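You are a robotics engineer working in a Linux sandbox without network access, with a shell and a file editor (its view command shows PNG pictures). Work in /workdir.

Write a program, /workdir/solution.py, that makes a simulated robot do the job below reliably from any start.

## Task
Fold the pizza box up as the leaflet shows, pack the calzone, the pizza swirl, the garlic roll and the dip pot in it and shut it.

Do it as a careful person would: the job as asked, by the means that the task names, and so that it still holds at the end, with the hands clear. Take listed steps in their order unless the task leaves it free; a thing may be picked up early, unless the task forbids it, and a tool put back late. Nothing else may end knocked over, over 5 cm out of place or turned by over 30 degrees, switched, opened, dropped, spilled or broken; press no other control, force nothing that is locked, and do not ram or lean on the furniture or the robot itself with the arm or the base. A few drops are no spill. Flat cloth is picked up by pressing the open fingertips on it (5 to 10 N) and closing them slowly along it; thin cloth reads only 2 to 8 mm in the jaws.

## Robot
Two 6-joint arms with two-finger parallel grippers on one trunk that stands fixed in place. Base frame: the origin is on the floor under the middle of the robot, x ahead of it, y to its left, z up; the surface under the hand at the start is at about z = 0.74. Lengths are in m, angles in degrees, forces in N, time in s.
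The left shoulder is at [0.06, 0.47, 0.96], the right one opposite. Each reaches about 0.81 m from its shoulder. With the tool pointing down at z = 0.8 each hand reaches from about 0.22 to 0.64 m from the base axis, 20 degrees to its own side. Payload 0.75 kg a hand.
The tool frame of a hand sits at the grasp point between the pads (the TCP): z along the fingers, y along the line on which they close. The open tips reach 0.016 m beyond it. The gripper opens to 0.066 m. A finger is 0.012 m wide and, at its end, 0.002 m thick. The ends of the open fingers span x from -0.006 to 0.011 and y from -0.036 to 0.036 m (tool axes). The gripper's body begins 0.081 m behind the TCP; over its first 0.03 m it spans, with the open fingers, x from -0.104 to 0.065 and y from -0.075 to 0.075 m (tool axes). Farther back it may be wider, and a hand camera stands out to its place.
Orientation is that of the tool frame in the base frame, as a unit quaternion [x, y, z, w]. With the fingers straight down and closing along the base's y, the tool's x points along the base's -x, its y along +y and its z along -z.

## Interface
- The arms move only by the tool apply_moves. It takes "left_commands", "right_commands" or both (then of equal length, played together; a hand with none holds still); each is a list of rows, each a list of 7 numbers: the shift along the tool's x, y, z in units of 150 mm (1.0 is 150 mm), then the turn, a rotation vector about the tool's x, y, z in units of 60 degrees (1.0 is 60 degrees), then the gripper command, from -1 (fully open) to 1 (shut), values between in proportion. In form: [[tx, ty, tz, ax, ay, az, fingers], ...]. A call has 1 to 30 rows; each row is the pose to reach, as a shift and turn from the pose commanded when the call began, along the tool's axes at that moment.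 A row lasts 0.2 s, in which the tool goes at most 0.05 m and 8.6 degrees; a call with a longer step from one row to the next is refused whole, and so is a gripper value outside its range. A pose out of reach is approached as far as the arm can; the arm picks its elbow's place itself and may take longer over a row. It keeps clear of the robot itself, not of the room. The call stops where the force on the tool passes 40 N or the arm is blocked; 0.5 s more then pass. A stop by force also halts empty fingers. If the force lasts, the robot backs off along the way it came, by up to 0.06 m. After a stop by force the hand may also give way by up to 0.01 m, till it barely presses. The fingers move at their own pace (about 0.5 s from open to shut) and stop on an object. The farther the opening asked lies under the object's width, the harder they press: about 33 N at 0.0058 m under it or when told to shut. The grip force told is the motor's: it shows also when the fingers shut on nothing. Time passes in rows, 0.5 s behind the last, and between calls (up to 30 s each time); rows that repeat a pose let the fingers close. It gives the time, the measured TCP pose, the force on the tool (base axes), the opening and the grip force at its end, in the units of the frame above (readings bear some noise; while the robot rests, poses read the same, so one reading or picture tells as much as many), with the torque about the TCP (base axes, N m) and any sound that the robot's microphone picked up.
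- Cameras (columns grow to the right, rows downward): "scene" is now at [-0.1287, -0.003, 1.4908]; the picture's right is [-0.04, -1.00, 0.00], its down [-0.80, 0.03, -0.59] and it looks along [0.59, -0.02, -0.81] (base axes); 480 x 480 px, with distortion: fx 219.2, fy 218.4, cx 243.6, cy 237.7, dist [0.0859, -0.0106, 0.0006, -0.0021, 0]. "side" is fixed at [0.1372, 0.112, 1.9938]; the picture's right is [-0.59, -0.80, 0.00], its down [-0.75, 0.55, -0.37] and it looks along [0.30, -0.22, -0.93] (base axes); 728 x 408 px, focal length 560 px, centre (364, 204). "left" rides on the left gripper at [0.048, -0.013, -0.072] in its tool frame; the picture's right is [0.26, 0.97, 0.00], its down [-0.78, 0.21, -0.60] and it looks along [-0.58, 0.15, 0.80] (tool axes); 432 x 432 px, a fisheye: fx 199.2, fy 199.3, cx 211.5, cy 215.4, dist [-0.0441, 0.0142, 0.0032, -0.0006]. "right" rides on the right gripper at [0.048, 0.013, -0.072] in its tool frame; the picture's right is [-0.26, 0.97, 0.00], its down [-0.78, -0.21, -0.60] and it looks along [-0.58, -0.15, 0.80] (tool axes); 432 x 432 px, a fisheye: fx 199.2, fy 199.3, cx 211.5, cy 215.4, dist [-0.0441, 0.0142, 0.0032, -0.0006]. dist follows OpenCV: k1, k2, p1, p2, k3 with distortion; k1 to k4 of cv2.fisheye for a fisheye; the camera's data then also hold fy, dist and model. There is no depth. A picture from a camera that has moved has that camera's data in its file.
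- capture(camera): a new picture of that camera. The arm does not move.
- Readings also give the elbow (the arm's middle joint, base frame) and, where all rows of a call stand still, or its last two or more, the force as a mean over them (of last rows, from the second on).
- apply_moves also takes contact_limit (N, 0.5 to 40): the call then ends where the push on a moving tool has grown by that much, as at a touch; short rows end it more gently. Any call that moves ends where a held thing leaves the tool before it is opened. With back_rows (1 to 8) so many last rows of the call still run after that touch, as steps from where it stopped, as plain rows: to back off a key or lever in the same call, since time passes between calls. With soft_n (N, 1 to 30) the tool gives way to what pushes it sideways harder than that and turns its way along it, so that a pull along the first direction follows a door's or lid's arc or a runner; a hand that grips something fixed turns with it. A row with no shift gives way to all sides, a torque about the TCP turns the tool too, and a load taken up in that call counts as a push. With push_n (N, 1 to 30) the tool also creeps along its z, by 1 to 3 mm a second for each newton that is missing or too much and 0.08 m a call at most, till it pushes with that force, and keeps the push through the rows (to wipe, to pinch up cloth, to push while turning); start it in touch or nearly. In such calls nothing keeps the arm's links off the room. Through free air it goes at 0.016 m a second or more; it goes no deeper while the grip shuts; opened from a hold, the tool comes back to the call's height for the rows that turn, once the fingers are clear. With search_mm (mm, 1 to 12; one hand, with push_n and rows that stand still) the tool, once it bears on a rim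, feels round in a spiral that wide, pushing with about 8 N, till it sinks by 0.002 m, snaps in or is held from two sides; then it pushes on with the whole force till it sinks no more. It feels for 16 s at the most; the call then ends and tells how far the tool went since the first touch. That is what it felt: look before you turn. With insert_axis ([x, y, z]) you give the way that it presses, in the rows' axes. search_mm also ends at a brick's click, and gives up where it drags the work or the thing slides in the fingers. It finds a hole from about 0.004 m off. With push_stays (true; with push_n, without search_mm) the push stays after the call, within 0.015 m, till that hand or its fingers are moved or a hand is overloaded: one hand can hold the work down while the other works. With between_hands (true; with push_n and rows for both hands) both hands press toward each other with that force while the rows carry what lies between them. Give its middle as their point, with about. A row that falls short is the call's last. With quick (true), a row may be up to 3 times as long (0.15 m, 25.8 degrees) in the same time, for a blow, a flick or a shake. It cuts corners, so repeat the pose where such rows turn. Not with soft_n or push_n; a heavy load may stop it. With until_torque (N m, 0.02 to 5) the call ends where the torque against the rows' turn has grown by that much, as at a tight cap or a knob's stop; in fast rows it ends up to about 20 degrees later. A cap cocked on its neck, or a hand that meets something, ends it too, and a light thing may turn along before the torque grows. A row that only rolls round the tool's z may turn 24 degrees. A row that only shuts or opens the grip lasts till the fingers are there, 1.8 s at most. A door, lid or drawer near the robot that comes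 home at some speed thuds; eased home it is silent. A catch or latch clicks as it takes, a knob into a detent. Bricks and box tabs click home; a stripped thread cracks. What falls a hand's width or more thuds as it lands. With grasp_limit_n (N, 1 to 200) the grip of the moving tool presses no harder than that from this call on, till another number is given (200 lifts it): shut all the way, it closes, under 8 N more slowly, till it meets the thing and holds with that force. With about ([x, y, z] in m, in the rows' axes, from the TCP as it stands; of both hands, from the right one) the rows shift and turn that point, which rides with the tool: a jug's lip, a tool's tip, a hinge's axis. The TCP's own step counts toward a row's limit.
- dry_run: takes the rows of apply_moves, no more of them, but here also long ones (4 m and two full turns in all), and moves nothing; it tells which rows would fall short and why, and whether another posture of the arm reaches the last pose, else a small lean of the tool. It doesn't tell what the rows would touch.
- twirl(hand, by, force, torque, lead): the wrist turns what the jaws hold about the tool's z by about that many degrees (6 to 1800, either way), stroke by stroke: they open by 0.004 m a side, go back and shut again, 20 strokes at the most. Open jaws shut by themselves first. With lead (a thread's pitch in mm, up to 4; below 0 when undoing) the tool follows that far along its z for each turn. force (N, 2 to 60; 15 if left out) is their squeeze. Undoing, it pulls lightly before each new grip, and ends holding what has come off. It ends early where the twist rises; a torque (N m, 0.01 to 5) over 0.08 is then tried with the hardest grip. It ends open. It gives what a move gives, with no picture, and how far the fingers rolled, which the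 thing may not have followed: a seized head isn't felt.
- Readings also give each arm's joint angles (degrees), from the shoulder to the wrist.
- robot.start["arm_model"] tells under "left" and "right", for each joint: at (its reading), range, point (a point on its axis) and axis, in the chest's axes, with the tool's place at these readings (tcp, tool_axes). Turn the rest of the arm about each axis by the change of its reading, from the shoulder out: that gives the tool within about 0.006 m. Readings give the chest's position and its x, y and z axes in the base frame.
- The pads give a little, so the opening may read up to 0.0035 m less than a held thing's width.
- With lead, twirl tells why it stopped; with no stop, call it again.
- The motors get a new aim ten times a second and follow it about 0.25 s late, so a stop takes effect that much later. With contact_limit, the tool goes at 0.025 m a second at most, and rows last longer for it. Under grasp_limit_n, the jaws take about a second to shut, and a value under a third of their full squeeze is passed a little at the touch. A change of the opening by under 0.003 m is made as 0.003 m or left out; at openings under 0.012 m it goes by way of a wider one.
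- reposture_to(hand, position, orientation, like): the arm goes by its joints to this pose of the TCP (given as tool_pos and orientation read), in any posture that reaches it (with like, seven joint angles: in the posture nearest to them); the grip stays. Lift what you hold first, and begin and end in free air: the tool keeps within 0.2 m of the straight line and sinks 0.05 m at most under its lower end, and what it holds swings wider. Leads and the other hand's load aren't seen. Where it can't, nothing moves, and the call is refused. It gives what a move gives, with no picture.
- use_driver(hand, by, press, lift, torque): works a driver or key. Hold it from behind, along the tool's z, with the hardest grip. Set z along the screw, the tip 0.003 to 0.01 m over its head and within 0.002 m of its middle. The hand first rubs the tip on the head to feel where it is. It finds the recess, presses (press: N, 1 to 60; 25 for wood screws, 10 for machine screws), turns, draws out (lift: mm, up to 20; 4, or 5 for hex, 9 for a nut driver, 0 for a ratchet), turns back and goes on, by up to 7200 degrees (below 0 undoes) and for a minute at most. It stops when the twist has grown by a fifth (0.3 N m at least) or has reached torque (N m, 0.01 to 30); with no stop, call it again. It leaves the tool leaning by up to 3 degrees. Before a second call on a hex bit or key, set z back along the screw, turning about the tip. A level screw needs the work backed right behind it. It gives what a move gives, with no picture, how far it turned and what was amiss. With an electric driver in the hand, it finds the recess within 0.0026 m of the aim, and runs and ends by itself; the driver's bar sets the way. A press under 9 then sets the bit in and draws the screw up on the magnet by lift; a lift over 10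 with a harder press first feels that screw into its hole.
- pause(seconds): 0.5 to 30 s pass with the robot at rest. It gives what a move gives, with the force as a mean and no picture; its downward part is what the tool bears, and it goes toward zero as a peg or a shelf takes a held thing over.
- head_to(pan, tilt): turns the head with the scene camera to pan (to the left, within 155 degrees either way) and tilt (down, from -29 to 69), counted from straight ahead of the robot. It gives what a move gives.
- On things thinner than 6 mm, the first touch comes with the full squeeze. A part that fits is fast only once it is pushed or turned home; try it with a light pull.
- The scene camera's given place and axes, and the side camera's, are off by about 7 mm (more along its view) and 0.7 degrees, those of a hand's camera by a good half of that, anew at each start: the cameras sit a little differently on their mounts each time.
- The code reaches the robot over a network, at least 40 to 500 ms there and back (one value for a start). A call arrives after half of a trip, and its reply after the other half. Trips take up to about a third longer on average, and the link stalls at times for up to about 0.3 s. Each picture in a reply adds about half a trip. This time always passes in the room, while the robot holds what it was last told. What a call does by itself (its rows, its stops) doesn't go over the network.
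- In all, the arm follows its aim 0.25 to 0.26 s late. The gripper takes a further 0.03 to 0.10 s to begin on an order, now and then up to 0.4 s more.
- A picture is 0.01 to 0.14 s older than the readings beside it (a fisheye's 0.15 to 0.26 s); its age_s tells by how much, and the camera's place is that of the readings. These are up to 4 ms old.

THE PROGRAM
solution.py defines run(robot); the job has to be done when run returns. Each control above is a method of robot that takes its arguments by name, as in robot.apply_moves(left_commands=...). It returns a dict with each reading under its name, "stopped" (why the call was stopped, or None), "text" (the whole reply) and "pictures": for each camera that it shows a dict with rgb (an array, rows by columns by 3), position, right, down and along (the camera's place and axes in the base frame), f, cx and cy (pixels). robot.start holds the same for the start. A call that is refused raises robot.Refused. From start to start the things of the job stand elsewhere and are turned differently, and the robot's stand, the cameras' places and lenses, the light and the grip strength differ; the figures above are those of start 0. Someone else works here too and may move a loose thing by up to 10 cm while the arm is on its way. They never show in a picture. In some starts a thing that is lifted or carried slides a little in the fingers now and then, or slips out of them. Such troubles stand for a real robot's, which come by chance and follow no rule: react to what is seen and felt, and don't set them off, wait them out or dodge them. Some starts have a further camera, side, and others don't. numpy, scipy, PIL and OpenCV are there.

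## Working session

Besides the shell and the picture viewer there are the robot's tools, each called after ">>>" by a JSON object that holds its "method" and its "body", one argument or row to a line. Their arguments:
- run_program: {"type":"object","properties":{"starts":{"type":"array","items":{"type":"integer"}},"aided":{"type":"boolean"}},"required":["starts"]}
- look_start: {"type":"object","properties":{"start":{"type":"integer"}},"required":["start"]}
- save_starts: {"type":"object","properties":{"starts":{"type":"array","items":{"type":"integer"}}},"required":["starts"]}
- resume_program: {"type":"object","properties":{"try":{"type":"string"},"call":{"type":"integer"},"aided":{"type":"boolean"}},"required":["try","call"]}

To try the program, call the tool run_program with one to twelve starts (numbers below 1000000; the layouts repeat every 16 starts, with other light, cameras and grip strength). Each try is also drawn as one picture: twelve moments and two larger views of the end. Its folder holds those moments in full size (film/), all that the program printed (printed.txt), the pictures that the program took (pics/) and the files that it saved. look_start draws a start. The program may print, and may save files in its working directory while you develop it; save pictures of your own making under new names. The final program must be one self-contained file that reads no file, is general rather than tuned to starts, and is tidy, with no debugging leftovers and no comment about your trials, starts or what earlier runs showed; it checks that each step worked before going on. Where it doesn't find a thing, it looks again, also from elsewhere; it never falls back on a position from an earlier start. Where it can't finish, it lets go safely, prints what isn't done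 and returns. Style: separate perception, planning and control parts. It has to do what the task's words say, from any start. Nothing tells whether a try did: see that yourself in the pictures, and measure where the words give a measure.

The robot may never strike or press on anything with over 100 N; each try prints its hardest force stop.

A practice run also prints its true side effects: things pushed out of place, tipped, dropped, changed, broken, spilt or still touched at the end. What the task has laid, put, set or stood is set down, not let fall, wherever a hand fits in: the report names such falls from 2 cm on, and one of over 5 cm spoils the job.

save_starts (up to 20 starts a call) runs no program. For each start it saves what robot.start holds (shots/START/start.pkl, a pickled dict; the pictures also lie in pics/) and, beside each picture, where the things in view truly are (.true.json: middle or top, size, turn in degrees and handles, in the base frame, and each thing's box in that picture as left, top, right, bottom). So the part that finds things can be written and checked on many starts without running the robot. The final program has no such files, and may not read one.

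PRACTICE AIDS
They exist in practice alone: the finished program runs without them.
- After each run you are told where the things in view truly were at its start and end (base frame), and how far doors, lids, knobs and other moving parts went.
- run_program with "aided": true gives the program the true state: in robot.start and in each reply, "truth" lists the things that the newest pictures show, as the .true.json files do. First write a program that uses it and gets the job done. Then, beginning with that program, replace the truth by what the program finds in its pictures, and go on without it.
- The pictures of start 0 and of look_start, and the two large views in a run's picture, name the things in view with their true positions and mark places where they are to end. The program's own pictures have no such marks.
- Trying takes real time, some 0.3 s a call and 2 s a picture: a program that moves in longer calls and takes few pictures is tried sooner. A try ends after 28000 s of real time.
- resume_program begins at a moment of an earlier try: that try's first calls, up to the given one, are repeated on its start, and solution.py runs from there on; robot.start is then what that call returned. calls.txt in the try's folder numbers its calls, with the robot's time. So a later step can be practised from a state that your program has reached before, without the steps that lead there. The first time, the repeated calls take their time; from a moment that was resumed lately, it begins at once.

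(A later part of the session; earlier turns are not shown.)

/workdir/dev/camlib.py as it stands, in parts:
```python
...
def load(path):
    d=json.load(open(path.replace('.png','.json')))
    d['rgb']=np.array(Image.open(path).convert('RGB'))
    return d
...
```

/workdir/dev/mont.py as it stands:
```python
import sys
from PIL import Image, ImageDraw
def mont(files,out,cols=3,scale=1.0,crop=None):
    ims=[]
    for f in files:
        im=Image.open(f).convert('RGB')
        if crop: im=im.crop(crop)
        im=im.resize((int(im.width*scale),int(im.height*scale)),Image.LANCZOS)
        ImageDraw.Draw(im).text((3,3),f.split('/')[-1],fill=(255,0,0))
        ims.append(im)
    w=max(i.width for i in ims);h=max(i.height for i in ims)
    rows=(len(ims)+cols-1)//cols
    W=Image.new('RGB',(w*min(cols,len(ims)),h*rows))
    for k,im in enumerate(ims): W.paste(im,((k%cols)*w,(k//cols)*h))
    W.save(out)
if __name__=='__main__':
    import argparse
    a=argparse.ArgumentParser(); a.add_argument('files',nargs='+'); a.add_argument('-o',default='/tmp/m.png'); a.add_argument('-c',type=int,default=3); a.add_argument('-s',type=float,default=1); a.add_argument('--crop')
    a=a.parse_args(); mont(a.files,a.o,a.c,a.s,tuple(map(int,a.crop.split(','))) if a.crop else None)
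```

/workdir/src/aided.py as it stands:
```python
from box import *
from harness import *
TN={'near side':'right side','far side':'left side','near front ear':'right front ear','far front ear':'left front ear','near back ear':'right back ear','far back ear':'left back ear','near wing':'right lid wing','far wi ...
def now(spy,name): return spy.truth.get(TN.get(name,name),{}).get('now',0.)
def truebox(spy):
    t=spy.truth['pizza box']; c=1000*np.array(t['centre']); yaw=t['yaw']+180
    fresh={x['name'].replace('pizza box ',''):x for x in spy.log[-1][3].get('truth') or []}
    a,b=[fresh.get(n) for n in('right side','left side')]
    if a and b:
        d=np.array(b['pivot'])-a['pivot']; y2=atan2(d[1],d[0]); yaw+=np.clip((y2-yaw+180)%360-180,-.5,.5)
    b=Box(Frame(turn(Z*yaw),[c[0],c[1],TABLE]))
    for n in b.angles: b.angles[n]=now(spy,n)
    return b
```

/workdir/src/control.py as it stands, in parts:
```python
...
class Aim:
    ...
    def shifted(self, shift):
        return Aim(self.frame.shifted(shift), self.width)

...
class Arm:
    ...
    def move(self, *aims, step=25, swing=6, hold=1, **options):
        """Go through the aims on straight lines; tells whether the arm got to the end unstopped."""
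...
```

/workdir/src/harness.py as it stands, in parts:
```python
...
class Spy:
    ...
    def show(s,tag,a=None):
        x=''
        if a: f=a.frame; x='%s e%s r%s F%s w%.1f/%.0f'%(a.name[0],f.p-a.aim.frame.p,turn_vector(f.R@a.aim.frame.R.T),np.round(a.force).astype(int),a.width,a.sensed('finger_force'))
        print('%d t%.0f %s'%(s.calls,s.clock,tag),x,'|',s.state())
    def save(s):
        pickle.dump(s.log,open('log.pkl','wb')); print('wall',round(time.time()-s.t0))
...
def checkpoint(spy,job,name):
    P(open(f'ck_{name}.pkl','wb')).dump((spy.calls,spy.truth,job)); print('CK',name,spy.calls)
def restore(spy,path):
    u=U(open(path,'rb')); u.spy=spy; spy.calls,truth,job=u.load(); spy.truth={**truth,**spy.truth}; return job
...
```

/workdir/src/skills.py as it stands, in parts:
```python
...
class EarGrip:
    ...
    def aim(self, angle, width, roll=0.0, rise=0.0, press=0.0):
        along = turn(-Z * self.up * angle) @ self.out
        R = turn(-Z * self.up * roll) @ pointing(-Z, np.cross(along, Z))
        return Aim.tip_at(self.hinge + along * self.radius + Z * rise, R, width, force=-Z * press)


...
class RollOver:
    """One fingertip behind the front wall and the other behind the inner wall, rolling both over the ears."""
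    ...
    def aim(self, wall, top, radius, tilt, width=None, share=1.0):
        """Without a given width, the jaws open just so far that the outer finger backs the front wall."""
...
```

>>> {"method": "resume_program", "body": {
  "try": "034_start9",
  "call": 430,
  "aided": true
}}

```text
start 9: the program ran to its end; ended at 1006 s after 46 calls; force stops 0; side effects: pizza box right side is still touched; picture: runs/035_start9/film.png
truly, at the start (base frame, m): pizza box middle [0.403, -0.21, 0.741], turned 172.0 degrees; calzone middle [0.349, 0.12, 0.762], turned -84.0 degrees; pizza box inside top [0.403, -0.211, 0.743], turned 172.0 degrees; pizza swirl middle [0.429, 0.12, 0.76], turned -50.0 degrees; garlic roll middle [0.509, 0.121, 0.762], turned -90.0 degrees; dip pot middle [0.587, 0.122, 0.762], turned -80.0 degrees; cooling board middle [0.469, 0.121, 0.745], turned -90.0 degrees; folded class t-shirt middle [0.426, 0.323, 0.791], turned -90.0 degrees; pizza box right front ear middle [0.307, -0.072, 0.741], turned to -0.0 degrees (shut 90.0, open 0.0); folded class t-shirt middle [0.428, 0.33, 0.771], turned -89.0 degrees; pizza box right side middle [0.289, -0.193, 0.741], turned to 0.0 degrees (shut 90.0, open 0.0); pizza box inner wall middle [0.429, -0.036, 0.741], turned to 0.0 degrees (shut 90.0, open 0.0); folded class t-shirt middle [0.416, 0.324, 0.75], turned -91.0 degrees; pizza box wall top middle [0.425, -0.063, 0.741], turned to -0.0 degrees (shut 90.0, open 0.0); pizza box front wall middle [0.421, -0.09, 0.741], turned to -0.0 degrees (shut 90.0, open 0.0); pizza box right back ear middle [0.272, -0.312, 0.741], turned to 0.0 degrees (shut 90.0, open 0.0)
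truly, at the end (base frame, m): pizza box middle [0.345, -0.149, 0.741], turned -178.0 degrees; calzone middle [0.348, 0.122, 0.762], turned -84.0 degrees; pizza box inside top [0.345, -0.151, 0.743], turned -178.0 degrees; pizza swirl middle [0.428, 0.122, 0.76], turned -50.0 degrees; garlic roll middle [0.508, 0.123, 0.762], turned -90.0 degrees; dip pot middle [0.586, 0.123, 0.762], turned -80.0 degrees; pizza box right back ear middle [0.284, -0.247, 0.766], turned to 84.8 degrees (shut 90.0, open 0.0); pizza box right side middle [0.253, -0.153, 0.766], turned to 88.8 degrees (shut 90.0, open 0.0); pizza box inner wall middle [0.341, -0.046, 0.796], turned to 45.9 degrees (shut 90.0, open 0.0); pizza box wall top middle [0.34, -0.024, 0.783], turned to 55.8 degrees (shut 90.0, open 0.0); pizza box right front ear middle [0.279, -0.057, 0.766], turned to 86.4 degrees (shut 90.0, open 0.0); pizza box front wall middle [0.341, -0.038, 0.761], turned to 52.0 degrees (shut 90.0, open 0.0); pizza box back wall middle [0.35, -0.27, 0.741], turned to 0.1 degrees (shut 90.0, open 0.0); pizza box left back ear middle [0.414, -0.242, 0.766], turned to 85.2 degrees (shut 90.0, open 0.0); pizza box right lid wing middle [0.249, -0.393, 0.745], turned to 10.3 degrees (shut 90.0, open 0.0); pizza box left side middle [0.437, -0.145, 0.766], turned to 88.2 degrees (shut 90.0, open 0.0)
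truly, parts that move: pizza box right front ear turns from 90 (shut) to 0 (open) degrees: -0 at the start, -41.2 to 153.1 on the way, 86.4 at the end; pizza box right side turns from 90 (shut) to 0 (open) degrees: 0 at the start, 0 to 91.3 on the way, 88.8 at the end; pizza box inner wall turns from 90 (shut) to 0 (open) degrees: 0 at the start, -0.2 to 82 on the way, 45.9 at the end; pizza box wall top turns from 90 (shut) to 0 (open) degrees: -0 at the start, -0.4 to 98 on the way, 55.8 at the end; pizza box front wall turns from 90 (shut) to 0 (open) degrees: -0 at the start, -2.6 to 90.7 on the way, 52 at the end; pizza box right back ear turns from 90 (shut) to 0 (open) degrees: 0 at the start, -41.6 to 161.8 on the way, 84.8 at the end; pizza box back wall turns from 90 (shut) to 0 (open) degrees: 0 at the start, -3 to 0.7 on the way, 0.1 at the end; pizza box left side turns from 90 (shut) to 0 (open) degrees: 82.1 at the start, 80.5 to 147.2 on the way, 88.2 at the end
  3.7] r[-0.9  0.  -1.4] F[-4  9  3] w49.6/0 | fS=88 fBE=85 fFE=89 FW=83 WT=6 IW=5 nS=90 fW=6 nBE=85 nFE=89 nW=10 box 352 -161 741 yaw -1 tilt 0
455 t981 (90, 16) l e[-11.1  -5.4   1.7] r[-0.3 -0.3 -1.4] F[-4 11  4] w55.4/0 | fS=88 fBE=85 fFE=90 FW=91 WT=12 IW=10 nS=90 fW=6 nBE=85 nFE=90 nW=10 box 352 -161 741 yaw -1 tilt 0
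456 t983 (90, 45) l e[-10.7  -4.2   0.1] r[ 0.2 -0.6 -1.9] F[-3 11  6] w49.3/0 | fS=88 fBE=85 fFE=92 FW=91 WT=35 IW=13 nS=90 fW=6 nBE=85 nFE=90 nW=10 box 352 -161 741 yaw -1 tilt 0
457 t985 (90, 70) l e[-8.7 -0.8 -1.2] r[ 0.5 -0.2 -1.8] F[-5 15 10] w50.3/3 | fS=88 fBE=85 fFE=94 FW=91 WT=58 IW=13 nS=90 fW=6 nBE=85 nFE=95 nW=10 box 352 -161 741 yaw -1 tilt 0
460 t988 (90, 90) l e[-7.5  0.5 -3. ] r[ 1.1 -0.7 -1.6] F[-4 11  5] w44.5/0 | fS=88 fBE=85 fFE=96 FW=90 WT=82 IW=12 nS=90 fW=6 nBE=85 nFE=91 nW=10 box 352 -161 741 yaw -1 tilt 0
461 t990 (90, 105) l e[-6.5  0.2 -2.9] r[ 1.1 -0.6 -1.2] F[-6 15  5] w41.5/0 | fS=90 fBE=85 fFE=92 FW=90 WT=95 IW=12 nS=90 fW=6 nBE=85 nFE=90 nW=10 box 352 -161 741 yaw -1 tilt 0
462 t992 (90, 120) l e[-5.8 -0.3 -0.5] r[ 0.8 -0.4 -0.8] F[-6 18  6] w39.8/3 | fS=90 fBE=85 fFE=91 FW=90 WT=98 IW=19 nS=90 fW=6 nBE=85 nFE=90 nW=10 box 352 -161 742 yaw -1 tilt 0
465 t994 (90, 140) l e[-6.3  1.3 -5.4] r[ 1.3 -0.4 -1. ] F[  5 -15   3] w32.6/1 | fS=90 fBE=85 fFE=90 FW=90 WT=98 IW=46 nS=90 fW=6 nBE=85 nFE=90 nW=10 box 352 -161 742 yaw -1 tilt 0
466 t996 (90, 160) l e[-5.9  0.5 -0.8] r[ 0.8 -0.2 -0.7] F[  4 -14   5] w22.4/4 | fS=90 fBE=85 fFE=90 FW=90 WT=96 IW=61 nS=90 fW=6 nBE=85 nFE=90 nW=10 box 352 -160 741 yaw -1 tilt 0
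467 t998 (90, 172) l e[-5.7 -1.1  1.6] r[ 0.3 -0.2 -0.8] F[  2 -10   5] w18.4/25 | fS=90 fBE=85 fFE=90 FW=89 WT=87 IW=77 nS=90 fW=6 nBE=85 nFE=90 nW=10 box 352 -160 741 yaw -1 tilt 0
470 t999 (90, 180) l e[-5.7 -3.   2.1] r[ 0.1 -0.2 -0.8] F[  4 -16   4] w17.7/23 | fS=90 fBE=85 fFE=90 FW=89 WT=84 IW=81 nS=90 fW=6 nBE=85 nFE=90 nW=10 box 352 -160 742 yaw -1 tilt 0
471 t1001 squeeze l e[-5.6 -2.6  1.9] r[ 0.1 -0.2 -0.8] F[  4 -15   4] w17.3/22 | fS=90 fBE=85 fFE=90 FW=89 WT=83 IW=82 nS=89 fW=6 nBE=85 nFE=90 nW=10 box 352 -160 741 yaw -1 tilt 0
473 t1004 open l e[-5.3 -1.2 -0.4] r[ 0.4 -0.2 -0.8] F[ 1 -8  2] w30.6/1 | fS=90 fBE=85 fFE=90 FW=88 WT=86 IW=73 nS=89 fW=6 nBE=85 nFE=90 nW=10 box 353 -160 741 yaw -1 tilt 0
476 t1006 up l e[  2.4   6.8 -14.5] r[1.9 0.3 0.2] F[  7 -15  -3] w30.3/0 | fS=90 fBE=85 fFE=86 FW=52 WT=56 IW=46 nS=89 fW=6 nBE=85 nFE=86 nW=10 box 345 -149 741 yaw 2 tilt 0
CK b 476
wall 42
```

```bash
cd /workdir; cat runs/035_start9/printed.txt | head -12
```

```text
437 t953 pinched r e[3.3 3.  4.8] r[ 1.3 -0.7 -0.2] F[-8 -5 18] w2.0/30 | fS=88 fBE=85 fFE=83 nS=90 fW=6 nBE=85 nFE=79 nW=10 box 376 -231 741 yaw 1 tilt 0
442 t963 lifted r e[0.2 0.3 0.3] r[ 0.1 -0.  -0.3] F[-5 -5 -1] w2.0/30 | fS=88 fBE=85 fFE=83 BW=-1 nS=66 fW=6 nBE=85 nFE=79 nW=10 box 343 -164 786 yaw -1 tilt 25
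449 t971 under l e[-8.3 -4.6 -2.1] r[ 0.1  0.  -1. ] F[ 1  8 -7] w0.0/24 | fS=88 fBE=85 fFE=82 FW=10 BW=-3 WT=10 IW=9 nS=72 fW=6 nBE=85 nFE=79 nW=10 box 350 -177 786 yaw -3 tilt 21
451 t974 lowered r e[4.9 1.6 5. ] r[ 0.5 -0.8 -0.2] F[ 1 -4 24] w2.0/30 | fS=88 fBE=85 fFE=83 FW=37 WT=9 IW=8 nS=90 fW=6 nBE=85 nFE=86 nW=10 box 352 -161 741 yaw -1 tilt 0
CK a 451
452 t976 (45, 14) l e[-12.5  -7.   -3.7] r[-0.2  1.  -1.2] F[ 0  3 -6] w0.0/23 | fS=88 fBE=85 fFE=84 FW=50 WT=7 IW=6 nS=90 fW=6 nBE=85 nFE=87 nW=10 box 352 -161 741 yaw -1 tilt 0
453 t978 (60, 14) l e[-12.6  -7.3  -2.6] r[-0.3  0.5 -1.5] F[-2  6 -3] w19.4/0 | fS=88 fBE=85 fFE=86 FW=67 WT=6 IW=5 nS=90 fW=6 nBE=85 nFE=88 nW=10 box 352 -161 741 yaw -1 tilt 0
454 t979 (75, 14) l e[-12.5  -8.6   3.7] r[-0.9  0.  -1.4] F[-4  9  3] w49.6/0 | fS=88 fBE=85 fFE=89 FW=83 WT=6 IW=5 nS=90 fW=6 nBE=85 nFE=89 nW=10 box 352 -161 741 yaw -1 tilt 0
455 t981 (90, 16) l e[-11.1  -5.4   1.7] r[-0.3 -0.3 -1.4] F[-4 11  4] w55.4/0 | fS=88 fBE=85 fFE=90 FW=91 WT=12 IW=10 nS=90 fW=6 nBE=85 nFE=90 nW=10 box 352 -161 741 yaw -1 tilt 0
456 t983 (90, 45) l e[-10.7  -4.2   0.1] r[ 0.2 -0.6 -1.9] F[-3 11  6] w49.3/0 | fS=88 fBE=85 fFE=92 FW=91 WT=35 IW=13 nS=90 fW=6 nBE=85 nFE=90 nW=10 box 352 -161 741 yaw -1 tilt 0
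457 t985 (90, 70) l e[-8.7 -0.8 -1.2] r[ 0.5 -0.2 -1.8] F[-5 15 10] w50.3/3 | fS=88 fBE=85 fFE=94 FW=91 WT=58 IW=13 nS=90 fW=6 nBE=85 nFE=95 nW=10 box 352 -161 741 yaw -1 tilt 0
460 t988 (90, 90) l e[-7.5  0.5 -3. ] r[ 1.1 -0.7 -1.6] F[-4 11  5] w44.5/0 | fS=88 fBE=85 fFE=96 FW=90 WT=82 IW=12 nS=90 fW=6 nBE=85 nFE=91 nW=10 box 352 -161 741 yaw -1 tilt 0
```

```bash
cd /workdir; cat > solution.py <<'E'
import sys; sys.path.insert(0,'/workdir/src')
from steps import *
def run(robot):
    spy=Spy(robot)
    try: go(spy)
    finally: spy.save()
def go(spy):
    L,R=restore(spy,'/workdir/runs/035_start9/ck_a.pkl'); spy.capture(camera='side')
    place=truebox(spy); ro=RollOver(place,-55,-1)
    L.move(*[ro.aim(*w) for w in [(45,14,30,55,0),(60,14,32,55,20),(75,14,32,52,50),(90,16,32,50,55),(90,45,32,50,50),(90,70,32,42),(90,90,33,25),(90,105,34,10),(90,120,35,0),(90,140,37,0)]],step=6,swing=3,hold=2,grasp_limit_n=200); spy.show('140',L)
    checkpoint(spy,(L,R),'a')
    for w in [(90,155,40,0),(90,165,43,0),(90,180,44,0)]:
        L.move(ro.aim(*w),step=6,swing=3,hold=2); spy.show(str(w[:2]),L)
    L.move(replace(L.aim,width=0),hold=4); spy.show('squeeze',L)
    for k in range(4):
        L.reply=spy.pause(seconds=3); spy.show('wait',L)
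    spy.capture(camera='left'); spy.capture(camera='side'); checkpoint(spy,(L,R),'b')
    L.move(replace(L.aim,width=30,wrench=np.zeros(6)),hold=4); spy.show('open',L)
    L.move(L.aim.shifted([0,0,60]),L.aim.shifted([0,40,90])); spy.capture(camera='side'); spy.capture(camera='left'); spy.show('up',L)
    checkpoint(spy,(L,R),'c')
E
```

```text
(no output)
```

>>> {"method": "resume_program", "body": {
  "try": "035_start9",
  "call": 451,
  "aided": true
}}

```text
start 9: the program ran to its end; ended at 1011 s after 17 calls; force stops 0; side effects: pizza box right side is still touched; picture: runs/036_start9/film.png
truly, at the start (base frame, m): pizza box middle [0.403, -0.21, 0.741], turned 172.0 degrees; calzone middle [0.349, 0.12, 0.762], turned -84.0 degrees; pizza box inside top [0.403, -0.211, 0.743], turned 172.0 degrees; pizza swirl middle [0.429, 0.12, 0.76], turned -50.0 degrees; garlic roll middle [0.509, 0.121, 0.762], turned -90.0 degrees; dip pot middle [0.587, 0.122, 0.762], turned -80.0 degrees; cooling board middle [0.469, 0.121, 0.745], turned -90.0 degrees; folded class t-shirt middle [0.426, 0.323, 0.791], turned -90.0 degrees; pizza box right front ear middle [0.307, -0.072, 0.741], turned to -0.0 degrees (shut 90.0, open 0.0); folded class t-shirt middle [0.428, 0.33, 0.771], turned -89.0 degrees; pizza box right side middle [0.289, -0.193, 0.741], turned to 0.0 degrees (shut 90.0, open 0.0); pizza box inner wall middle [0.429, -0.036, 0.741], turned to 0.0 degrees (shut 90.0, open 0.0); folded class t-shirt middle [0.416, 0.324, 0.75], turned -91.0 degrees; pizza box wall top middle [0.425, -0.063, 0.741], turned to -0.0 degrees (shut 90.0, open 0.0); pizza box front wall middle [0.421, -0.09, 0.741], turned to -0.0 degrees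 (shut 90.0, open 0.0); pizza box right back ear middle [0.272, -0.312, 0.741], turned to 0.0 degrees (shut 90.0, open 0.0)
truly, at the end (base frame, m): pizza box middle [0.355, -0.162, 0.741], turned 178.0 degrees; calzone middle [0.348, 0.122, 0.762], turned -84.0 degrees; pizza box inside top [0.355, -0.163, 0.743], turned 178.0 degrees; pizza swirl middle [0.428, 0.122, 0.76], turned -50.0 degrees; garlic roll middle [0.508, 0.123, 0.762], turned -90.0 degrees; dip pot middle [0.586, 0.123, 0.762], turned -80.0 degrees; pizza box right back ear middle [0.286, -0.255, 0.766], turned to 84.8 degrees (shut 90.0, open 0.0); pizza box right side middle [0.263, -0.159, 0.766], turned to 88.6 degrees (shut 90.0, open 0.0); pizza box wall top middle [0.358, -0.068, 0.79], turned to 75.7 degrees (shut 90.0, open 0.0); pizza box front wall middle [0.358, -0.065, 0.766], turned to 89.6 degrees (shut 90.0, open 0.0); pizza box inner wall middle [0.358, -0.072, 0.768], turned to 103.2 degrees (shut 90.0, open 0.0); pizza box back wall middle [0.351, -0.282, 0.741], turned to 0.2 degrees (shut 90.0, open 0.0); pizza box left back ear middle [0.416, -0.259, 0.766], turned to 85.2 degrees (shut 90.0, open 0.0); pizza box right lid wing middle [0.241, -0.397, 0.745], turned to 10.3 degrees (shut 90.0, open 0.0); pizza box left side middle [0.446, -0.165, 0.766], turned to 89.7 degrees (shut 90.0, open 0.0); pizza box lid middle [0.347, -0.398, 0.742], turned to -0.1 degrees (shut 90.0, open 0.0)
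truly, parts that move: pizza box right front ear turns from 90 (shut) to 0 (open) degrees: -0 at the start, -0 to 90.1 on the way, 89.6 at the end; pizza box right side turns from 90 (shut) to 0 (open) degrees: 0 at the start, 0 to 91.3 on the way, 88.6 at the end; pizza box inner wall turns from 90 (shut) to 0 (open) degrees: 0 at the start, 0 to 108 on the way, 103.2 at the end; pizza box wall top turns from 90 (shut) to 0 (open) degrees: -0 at the start, -0.1 to 97.7 on the way, 75.7 at the end; pizza box front wall turns from 90 (shut) to 0 (open) degrees: -0 at the start, -0 to 90.6 on the way, 89.6 at the end; pizza box right back ear turns from 90 (shut) to 0 (open) degrees: 0 at the start, 0 to 84.8 on the way, 84.8 at the end; pizza box left front ear turns from 90 (shut) to 0 (open) degrees: 82.8 at the start, 82.6 to 95.9 on the way, 89.6 at the end; pizza box left side turns from 90 (shut) to 0 (open) degrees: 88.4 at the start, 88 to 90.4 on the way, 89.7 at the end
454 t984 140 l e[-7.5  0.5 -4.1] r[ 0.9 -0.5 -0.9] F[  4 -14   3] w33.0/1 | fS=90 fBE=85 fFE=92 FW=90 WT=98 IW=47 nS=90 fW=6 nBE=85 nFE=90 nW=10 box 354 -161 742 yaw -2 tilt 0
CK a 454
455 t986 (90, 155) l e[-7.1 -0.3 -0.8] r[ 0.9 -0.4 -0.9] F[  4 -15   6] w24.5/4 | fS=90 fBE=85 fFE=91 FW=90 WT=97 IW=59 nS=90 fW=6 nBE=85 nFE=90 nW=10 box 354 -161 741 yaw -2 tilt 0
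456 t987 (90, 165) l e[-6.7 -2.1  4.4] r[ 0.3 -0.5 -1. ] F[ 1 -8  8] w22.8/12 | fS=90 fBE=85 fFE=90 FW=89 WT=96 IW=62 nS=90 fW=6 nBE=85 nFE=90 nW=10 box 354 -161 741 yaw -2 tilt 0
457 t989 (90, 180) l e[-6.8 -4.8  7.5] r[-0.5 -0.6 -1.1] F[  2 -13   8] w17.7/21 | fS=90 fBE=85 fFE=90 FW=89 WT=82 IW=85 nS=89 fW=6 nBE=85 nFE=90 nW=10 box 354 -162 741 yaw -2 tilt 0
458 t991 squeeze l e[-6.7 -4.7  7.5] r[-0.4 -0.5 -1.1] F[  2 -12   8] w17.3/21 | fS=90 fBE=85 fFE=90 FW=89 WT=81 IW=86 nS=89 fW=6 nBE=85 nFE=90 nW=10 box 354 -162 741 yaw -2 tilt 0
459 t994 wait l e[-5.8 -1.   6.8] r[ 0.4 -0.5 -1.1] F[ 0 -6  8] w8.2/28 | fS=90 fBE=85 fFE=90 FW=90 WT=72 IW=108 nS=88 fW=6 nBE=85 nFE=90 nW=10 box 355 -162 741 yaw -2 tilt 0
460 t998 wait l e[-5.8 -1.   6.8] r[ 0.4 -0.5 -1.1] F[-8 13  9] w8.2/28 | fS=90 fBE=85 fFE=90 FW=90 WT=72 IW=108 nS=88 fW=6 nBE=85 nFE=90 nW=10 box 355 -162 741 yaw -2 tilt 0
461 t1002 wait l e[-5.7 -1.1  6.8] r[ 0.4 -0.4 -1.1] F[-7 10  9] w8.2/28 | fS=90 fBE=85 fFE=90 FW=90 WT=72 IW=108 nS=88 fW=6 nBE=85 nFE=90 nW=10 box 355 -162 741 yaw -2 tilt 0
462 t1006 wait l e[-5.6 -1.1  6.8] r[ 0.4 -0.4 -1.1] F[-6  9  9] w8.2/28 | fS=90 fBE=85 fFE=90 FW=90 WT=72 IW=108 nS=88 fW=6 nBE=85 nFE=90 nW=10 box 355 -162 741 yaw -2 tilt 0
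CK b 464
465 t1008 open l e[ 0.5  4.3 -0.3] r[ 0.7 -0.4 -0.4] F[ 0 -2  3] w30.3/0 | fS=90 fBE=85 fFE=90 FW=90 WT=75 IW=104 nS=89 fW=6 nBE=85 nFE=90 nW=10 box 355 -162 741 yaw -2 tilt 0
468 t1010 up l e[ -0.3   6.7 -16.1] r[ 2.   0.2 -0.1] F[  8 -17  -3] w30.3/0 | fS=90 fBE=85 fFE=90 FW=90 WT=76 IW=103 nS=89 fW=6 nBE=85 nFE=90 nW=10 box 355 -162 741 yaw -2 tilt 0
CK c 468
wall 27
```

```bash
cd /workdir; python3 - <<'E'
import pickle
log=pickle.load(open('runs/036_start9/log.pkl','rb'))
for c,n,kw,r in log:
    if c in(7,8,9,458,459,465): print(c,n,[k for k in r if k not in('text',) and not k.startswith(('left','right'))]); print(r['text'][:900] if c==459 else '')
import re
for c,n,kw,r in log:
    for l in r.get('text','').split('\n'):
        if re.search('click|thud|micro',l): print(c,l)
E
python3 dev/mont.py runs/036_start9/pics/*left.png -c 2 -s 1.6
```

```text
458 apply_moves ['stopped', 'clock', 'chest position', 'chest axes', 'head pan, tilt', 'stops so far', 'truth', 'pictures']

459 pause ['stopped', 'clock', 'chest position', 'chest axes', 'head pan, tilt', 'stops so far', 'truth', 'pictures']
clock: 994.4
left_tool_pos: [0.2948, -0.0695, 0.7686]
left_orientation: [0.035, 0.999, 0.001, 0.013]
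left_ft_force: [-8.0, 14.8, 8.5]
left_mean force: [-0.21, -6.06, 8.48]
left_torque: [-0.1, -0.12, 0.13]
left_grip_width: 0.0082
left_finger_force: 27.9
left_joint angles: [67.0, 63.6, 0.0, 40.2, -1.4, 75.7, 63.2]
left_elbow: [0.176, 0.198, 1.0402]
right_tool_pos: [0.2577, -0.2155, 0.7864]
right_orientation: [-0.683, 0.709, 0.125, 0.123]
right_ft_force: [0.8, 0.0, 14.6]
right_mean force: [0.42, -0.78, 14.61]
right_torque: [0.04, -0.03, -0.26]
right_grip_width: 0.002
right_finger_force: 30.9
right_joint angles: [43.3, 13.5, 0.0, 138.1, 46.5, 20.0, -87.5]
right_elbow: [0.1529, -0.382, 1.2381]
chest position: [0.0, 0.0002, 0.9599]
chest axes: [[1.0, 0.0, 0.0003], [0.0, 1.0, -0.0002], [-0.0003, 0.0002, 1.0]]
head pan, tilt: [-7.4, 45.6]
stops so far: 2, the hardest at 45 N
465 apply_moves ['stopped', 'clock', 'chest position', 'chest axes', 'head pan, tilt', 'stops so far', 'truth', 'pictures']
```

View /tmp/m.png

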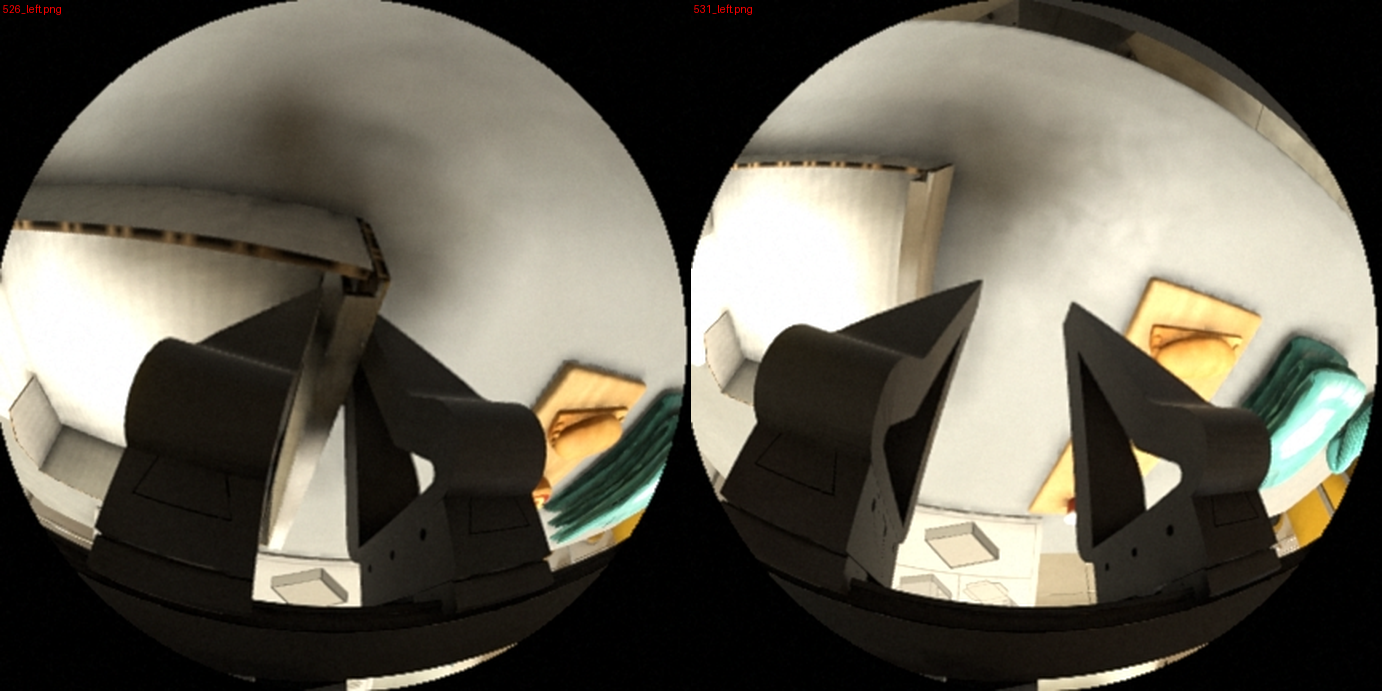

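```bash
cd /workdir; ls; wc -l src/*.py dev/*.py; cat src/geometry.py src/box.py
```

```text
dev
pics
runs
shots
solution.py
src
start0
   13 src/aided.py
   81 src/box.py
  199 src/control.py
  120 src/geometry.py
   48 src/harness.py
  159 src/skills.py
   27 src/steps.py
   40 dev/camlib.py
   50 dev/flatfit.py
   34 dev/kin.py
  105 dev/lib.py
   57 dev/lib0.py
   51 dev/model.py
   19 dev/mont.py
 1003 total
import math
from dataclasses import dataclass, field, replace

import cv2
import numpy as np
from scipy.ndimage import map_coordinates
from scipy.spatial.transform import Rotation

# ---------------------------------------------------------------------------
# Geometry. Lengths are in millimetres, angles in degrees, forces in newtons.
# ---------------------------------------------------------------------------

X, Y, Z = np.eye(3)
TABLE = 740.0


class Failure(Exception):
    """A step that could not be completed."""


def sin(angle):
    return math.sin(math.radians(angle))


def cos(angle):
    return math.cos(math.radians(angle))


def atan2(y, x):
    return math.degrees(math.atan2(y, x))


def norm(vector):
    return float(np.linalg.norm(vector))


def unit(vector):
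    return np.asarray(vector, float) / norm(vector)


def turn(vector):
    """Rotation matrix of a rotation vector."""
    angle = math.sqrt(vector[0] ** 2 + vector[1] ** 2 + vector[2] ** 2)
    if angle < 1e-12:
        return np.eye(3)
    x, y, z = vector[0] / angle, vector[1] / angle, vector[2] / angle
    cross = np.array([[0, -z, y], [z, 0, -x], [-y, x, 0]])
    return np.eye(3) + sin(angle) * cross + (1 - cos(angle)) * cross @ cross


def turn_vector(matrix):
    return Rotation.from_matrix(matrix).as_rotvec(degrees=True)


class Frame:
    """A rigid placement: axes as the columns of R, origin p."""

    def __init__(self, R=None, p=None):
        self.R = np.eye(3) if R is None else np.asarray(R, float)
        self.p = np.zeros(3) if p is None else np.asarray(p, float)

    def __matmul__(self, other):
        return Frame(self.R @ other.R, self.R @ other.p + self.p)

    def __call__(self, points):
        return np.asarray(points, float) @ self.R.T + self.p

    def inverse(self):
        return Frame(self.R.T, -self.R.T @ self.p)

    def shifted(self, shift):
        return Frame(self.R, self.p + shift)

    @staticmethod
    def about(point, vector):
        R = turn(vector)
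        return Frame(R, point - R @ point)


class Kinematics:
    """Forward and inverse kinematics of one arm."""

    JOINTS = [0, 1, 3, 4, 5, 6]

    def __init__(self, model, chest):
        self.at = np.array(model["at"])[self.JOINTS]
        self.limits = np.array(model["range"])[self.JOINTS]
        self.points = chest(1000 * np.array(model["point"])[self.JOINTS])
        self.axes = np.array([unit(a) for a in np.array(model["axis"])[self.JOINTS]]) @ chest.R.T
        axes = Rotation.from_matrix(np.array(model["tool_axes"]).T).as_matrix()
        self.tool = chest @ Frame(axes, 1000 * np.array(model["tcp"]))

    def chain(self, q):
        """The tool's frame, and each joint's place and axis."""
        frame, points, axes = Frame(), [], []
        for point, axis, angle in zip(self.points, self.axes, q - self.at):
            points.append(frame(point))
            axes.append(frame.R @ axis)
            frame = frame @ Frame.about(point, axis * angle)
        return frame @ self.tool, np.array(points), np.array(axes)

    def forward(self, q):
        return self.chain(q)[0]

    def jacobian(self, q):
        """The tool's frame and its change per radian of each joint (metres, radians)."""
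        tool, points, axes = self.chain(q)
        return tool, np.vstack([np.cross(axes, (tool.p - points) / 1000).T, axes.T])

    def inverse(self, goal, q):
        """Joint angles near q for this tool frame, and whether they reach it."""
        for _ in range(40):
            tool, J = self.jacobian(q)
            error = np.r_[(goal.p - tool.p) / 1000, np.radians(turn_vector(goal.R @ tool.R.T))]
            if norm(error) < 2e-6:
                break
            step = np.linalg.solve(J.T @ J + 1e-6 * np.eye(6), J.T @ error)
            step *= min(1, 0.3 / np.abs(step).max())
            q = np.clip(q + np.degrees(step), *self.limits.T)
        return q, norm(error) < 5e-4
from geometry import *

# ---------------------------------------------------------------------------
# The box. Its frame has its origin on the table under the middle of the base,
# x towards the far side wall and y towards the front wall.
# ---------------------------------------------------------------------------

CARD = 3.0
SPRING_BACK = 17.0


def mirrored(outline):
    return [(-x, y) for x, y in outline][::-1]


def symmetric(half):
    return half + mirrored(half)


@dataclass
class Panel:
    """A panel of the flat blank: where it hinges, which way and how far it extends, its outline."""

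    parent: str | None
    hinge: tuple
    outward: tuple
    length: float
    outline: list


def blank_panels():
    side = [(91.5, -93), (139.6, -93), (139.6, 93), (91.5, 93)]
    front_ear = [(94.3, 93), (138.2, 93), (138.2, 133), (128, 152), (94.3, 152)]
    back_ear = [(94.3, -147), (128, -147), (138.2, -129), (138.2, -93), (94.3, -93)]
    wing = [(86.2, -321), (126, -306), (126, -193), (120, -178), (112, -166), (103, -156.5), (94, -151), (86.2, -149)]
    inner = [(87.5, 151.3), (87, 198.5), (67, 198.5), (66, 201.2), (35, 201.2), (34, 198.5)]
    panels = {
        "base": Panel(None, (0, 0), (1, 0), 0, symmetric([(91.5, -96.5), (91.5, 96.5)])),
        "front wall": Panel("base", (0, 96.5), (0, 1), 48.2, symmetric([(92.5, 96.5), (92.5, 144.7)])),
        "wall top": Panel("front wall", (0, 144.7), (0, 1), 6.6, symmetric([(89, 144.7), (89, 151.3)])),
        "inner wall": Panel("wall top", (0, 151.3), (0, 1), 47.2, symmetric(inner)),
        "back wall": Panel("base", (0, -96.5), (0, -1), 47.5, symmetric([(91.5, -144), (91.5, -96.5)])),
        "lid": Panel("back wall", (0, -144), (0, -1), 184, symmetric([(86.2, -328), (86.2, -144)])),
        "flap": Panel("lid", (0, -328), (0, -1), 39, symmetric([(69, -367), (81, -328)])),
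    }
    for end, s, shape in (("far", 1, list), ("near", -1, mirrored)):
        panels[f"{end} side"] = Panel("base", (s * 91.5, 0), (s, 0), 48.1, shape(side))
        panels[f"{end} front ear"] = Panel(f"{end} side", (s * 116, 93), (0, 1), 59, shape(front_ear))
        panels[f"{end} back ear"] = Panel(f"{end} side", (s * 116, -93), (0, -1), 54, shape(back_ear))
        panels[f"{end} wing"] = Panel("lid", (s * 86.2, -250), (s, 0), 39.8, shape(wing))
    return panels


PANELS = blank_panels()


@dataclass
class Box:
    """Where the box is and how far each crease is folded."""

    frame: Frame
    angles: dict = field(default_factory=lambda: {name: 0.0 for name in PANELS if name != "base"})

    def placements(self):
        """For each panel, the frame that carries points of the flat blank to their present places."""
        frames = {"base": self.frame}
        for name, panel in PANELS.items():
            if panel.parent:
                axis = np.array([panel.outward[1], -panel.outward[0], 0.0])
                frames[name] = frames[panel.parent] @ Frame.about(np.array([*panel.hinge, CARD / 2]), axis * self.angles[name])
        return frames

    def crease(self, name):
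        """Frame in the middle of a crease: x along the unfolded panel, z off its parent's inner face."""
        panel = PANELS[name]
        outward = np.array([*panel.outward, 0.0])
        local = Frame(np.c_[outward, np.cross(Z, outward), Z], [*panel.hinge, CARD / 2])
        return self.placements()[panel.parent] @ local

    def folded(self, **angles):
        return Box(self.frame, {**self.angles, **{name.replace("_", " "): a for name, a in angles.items()}})
```

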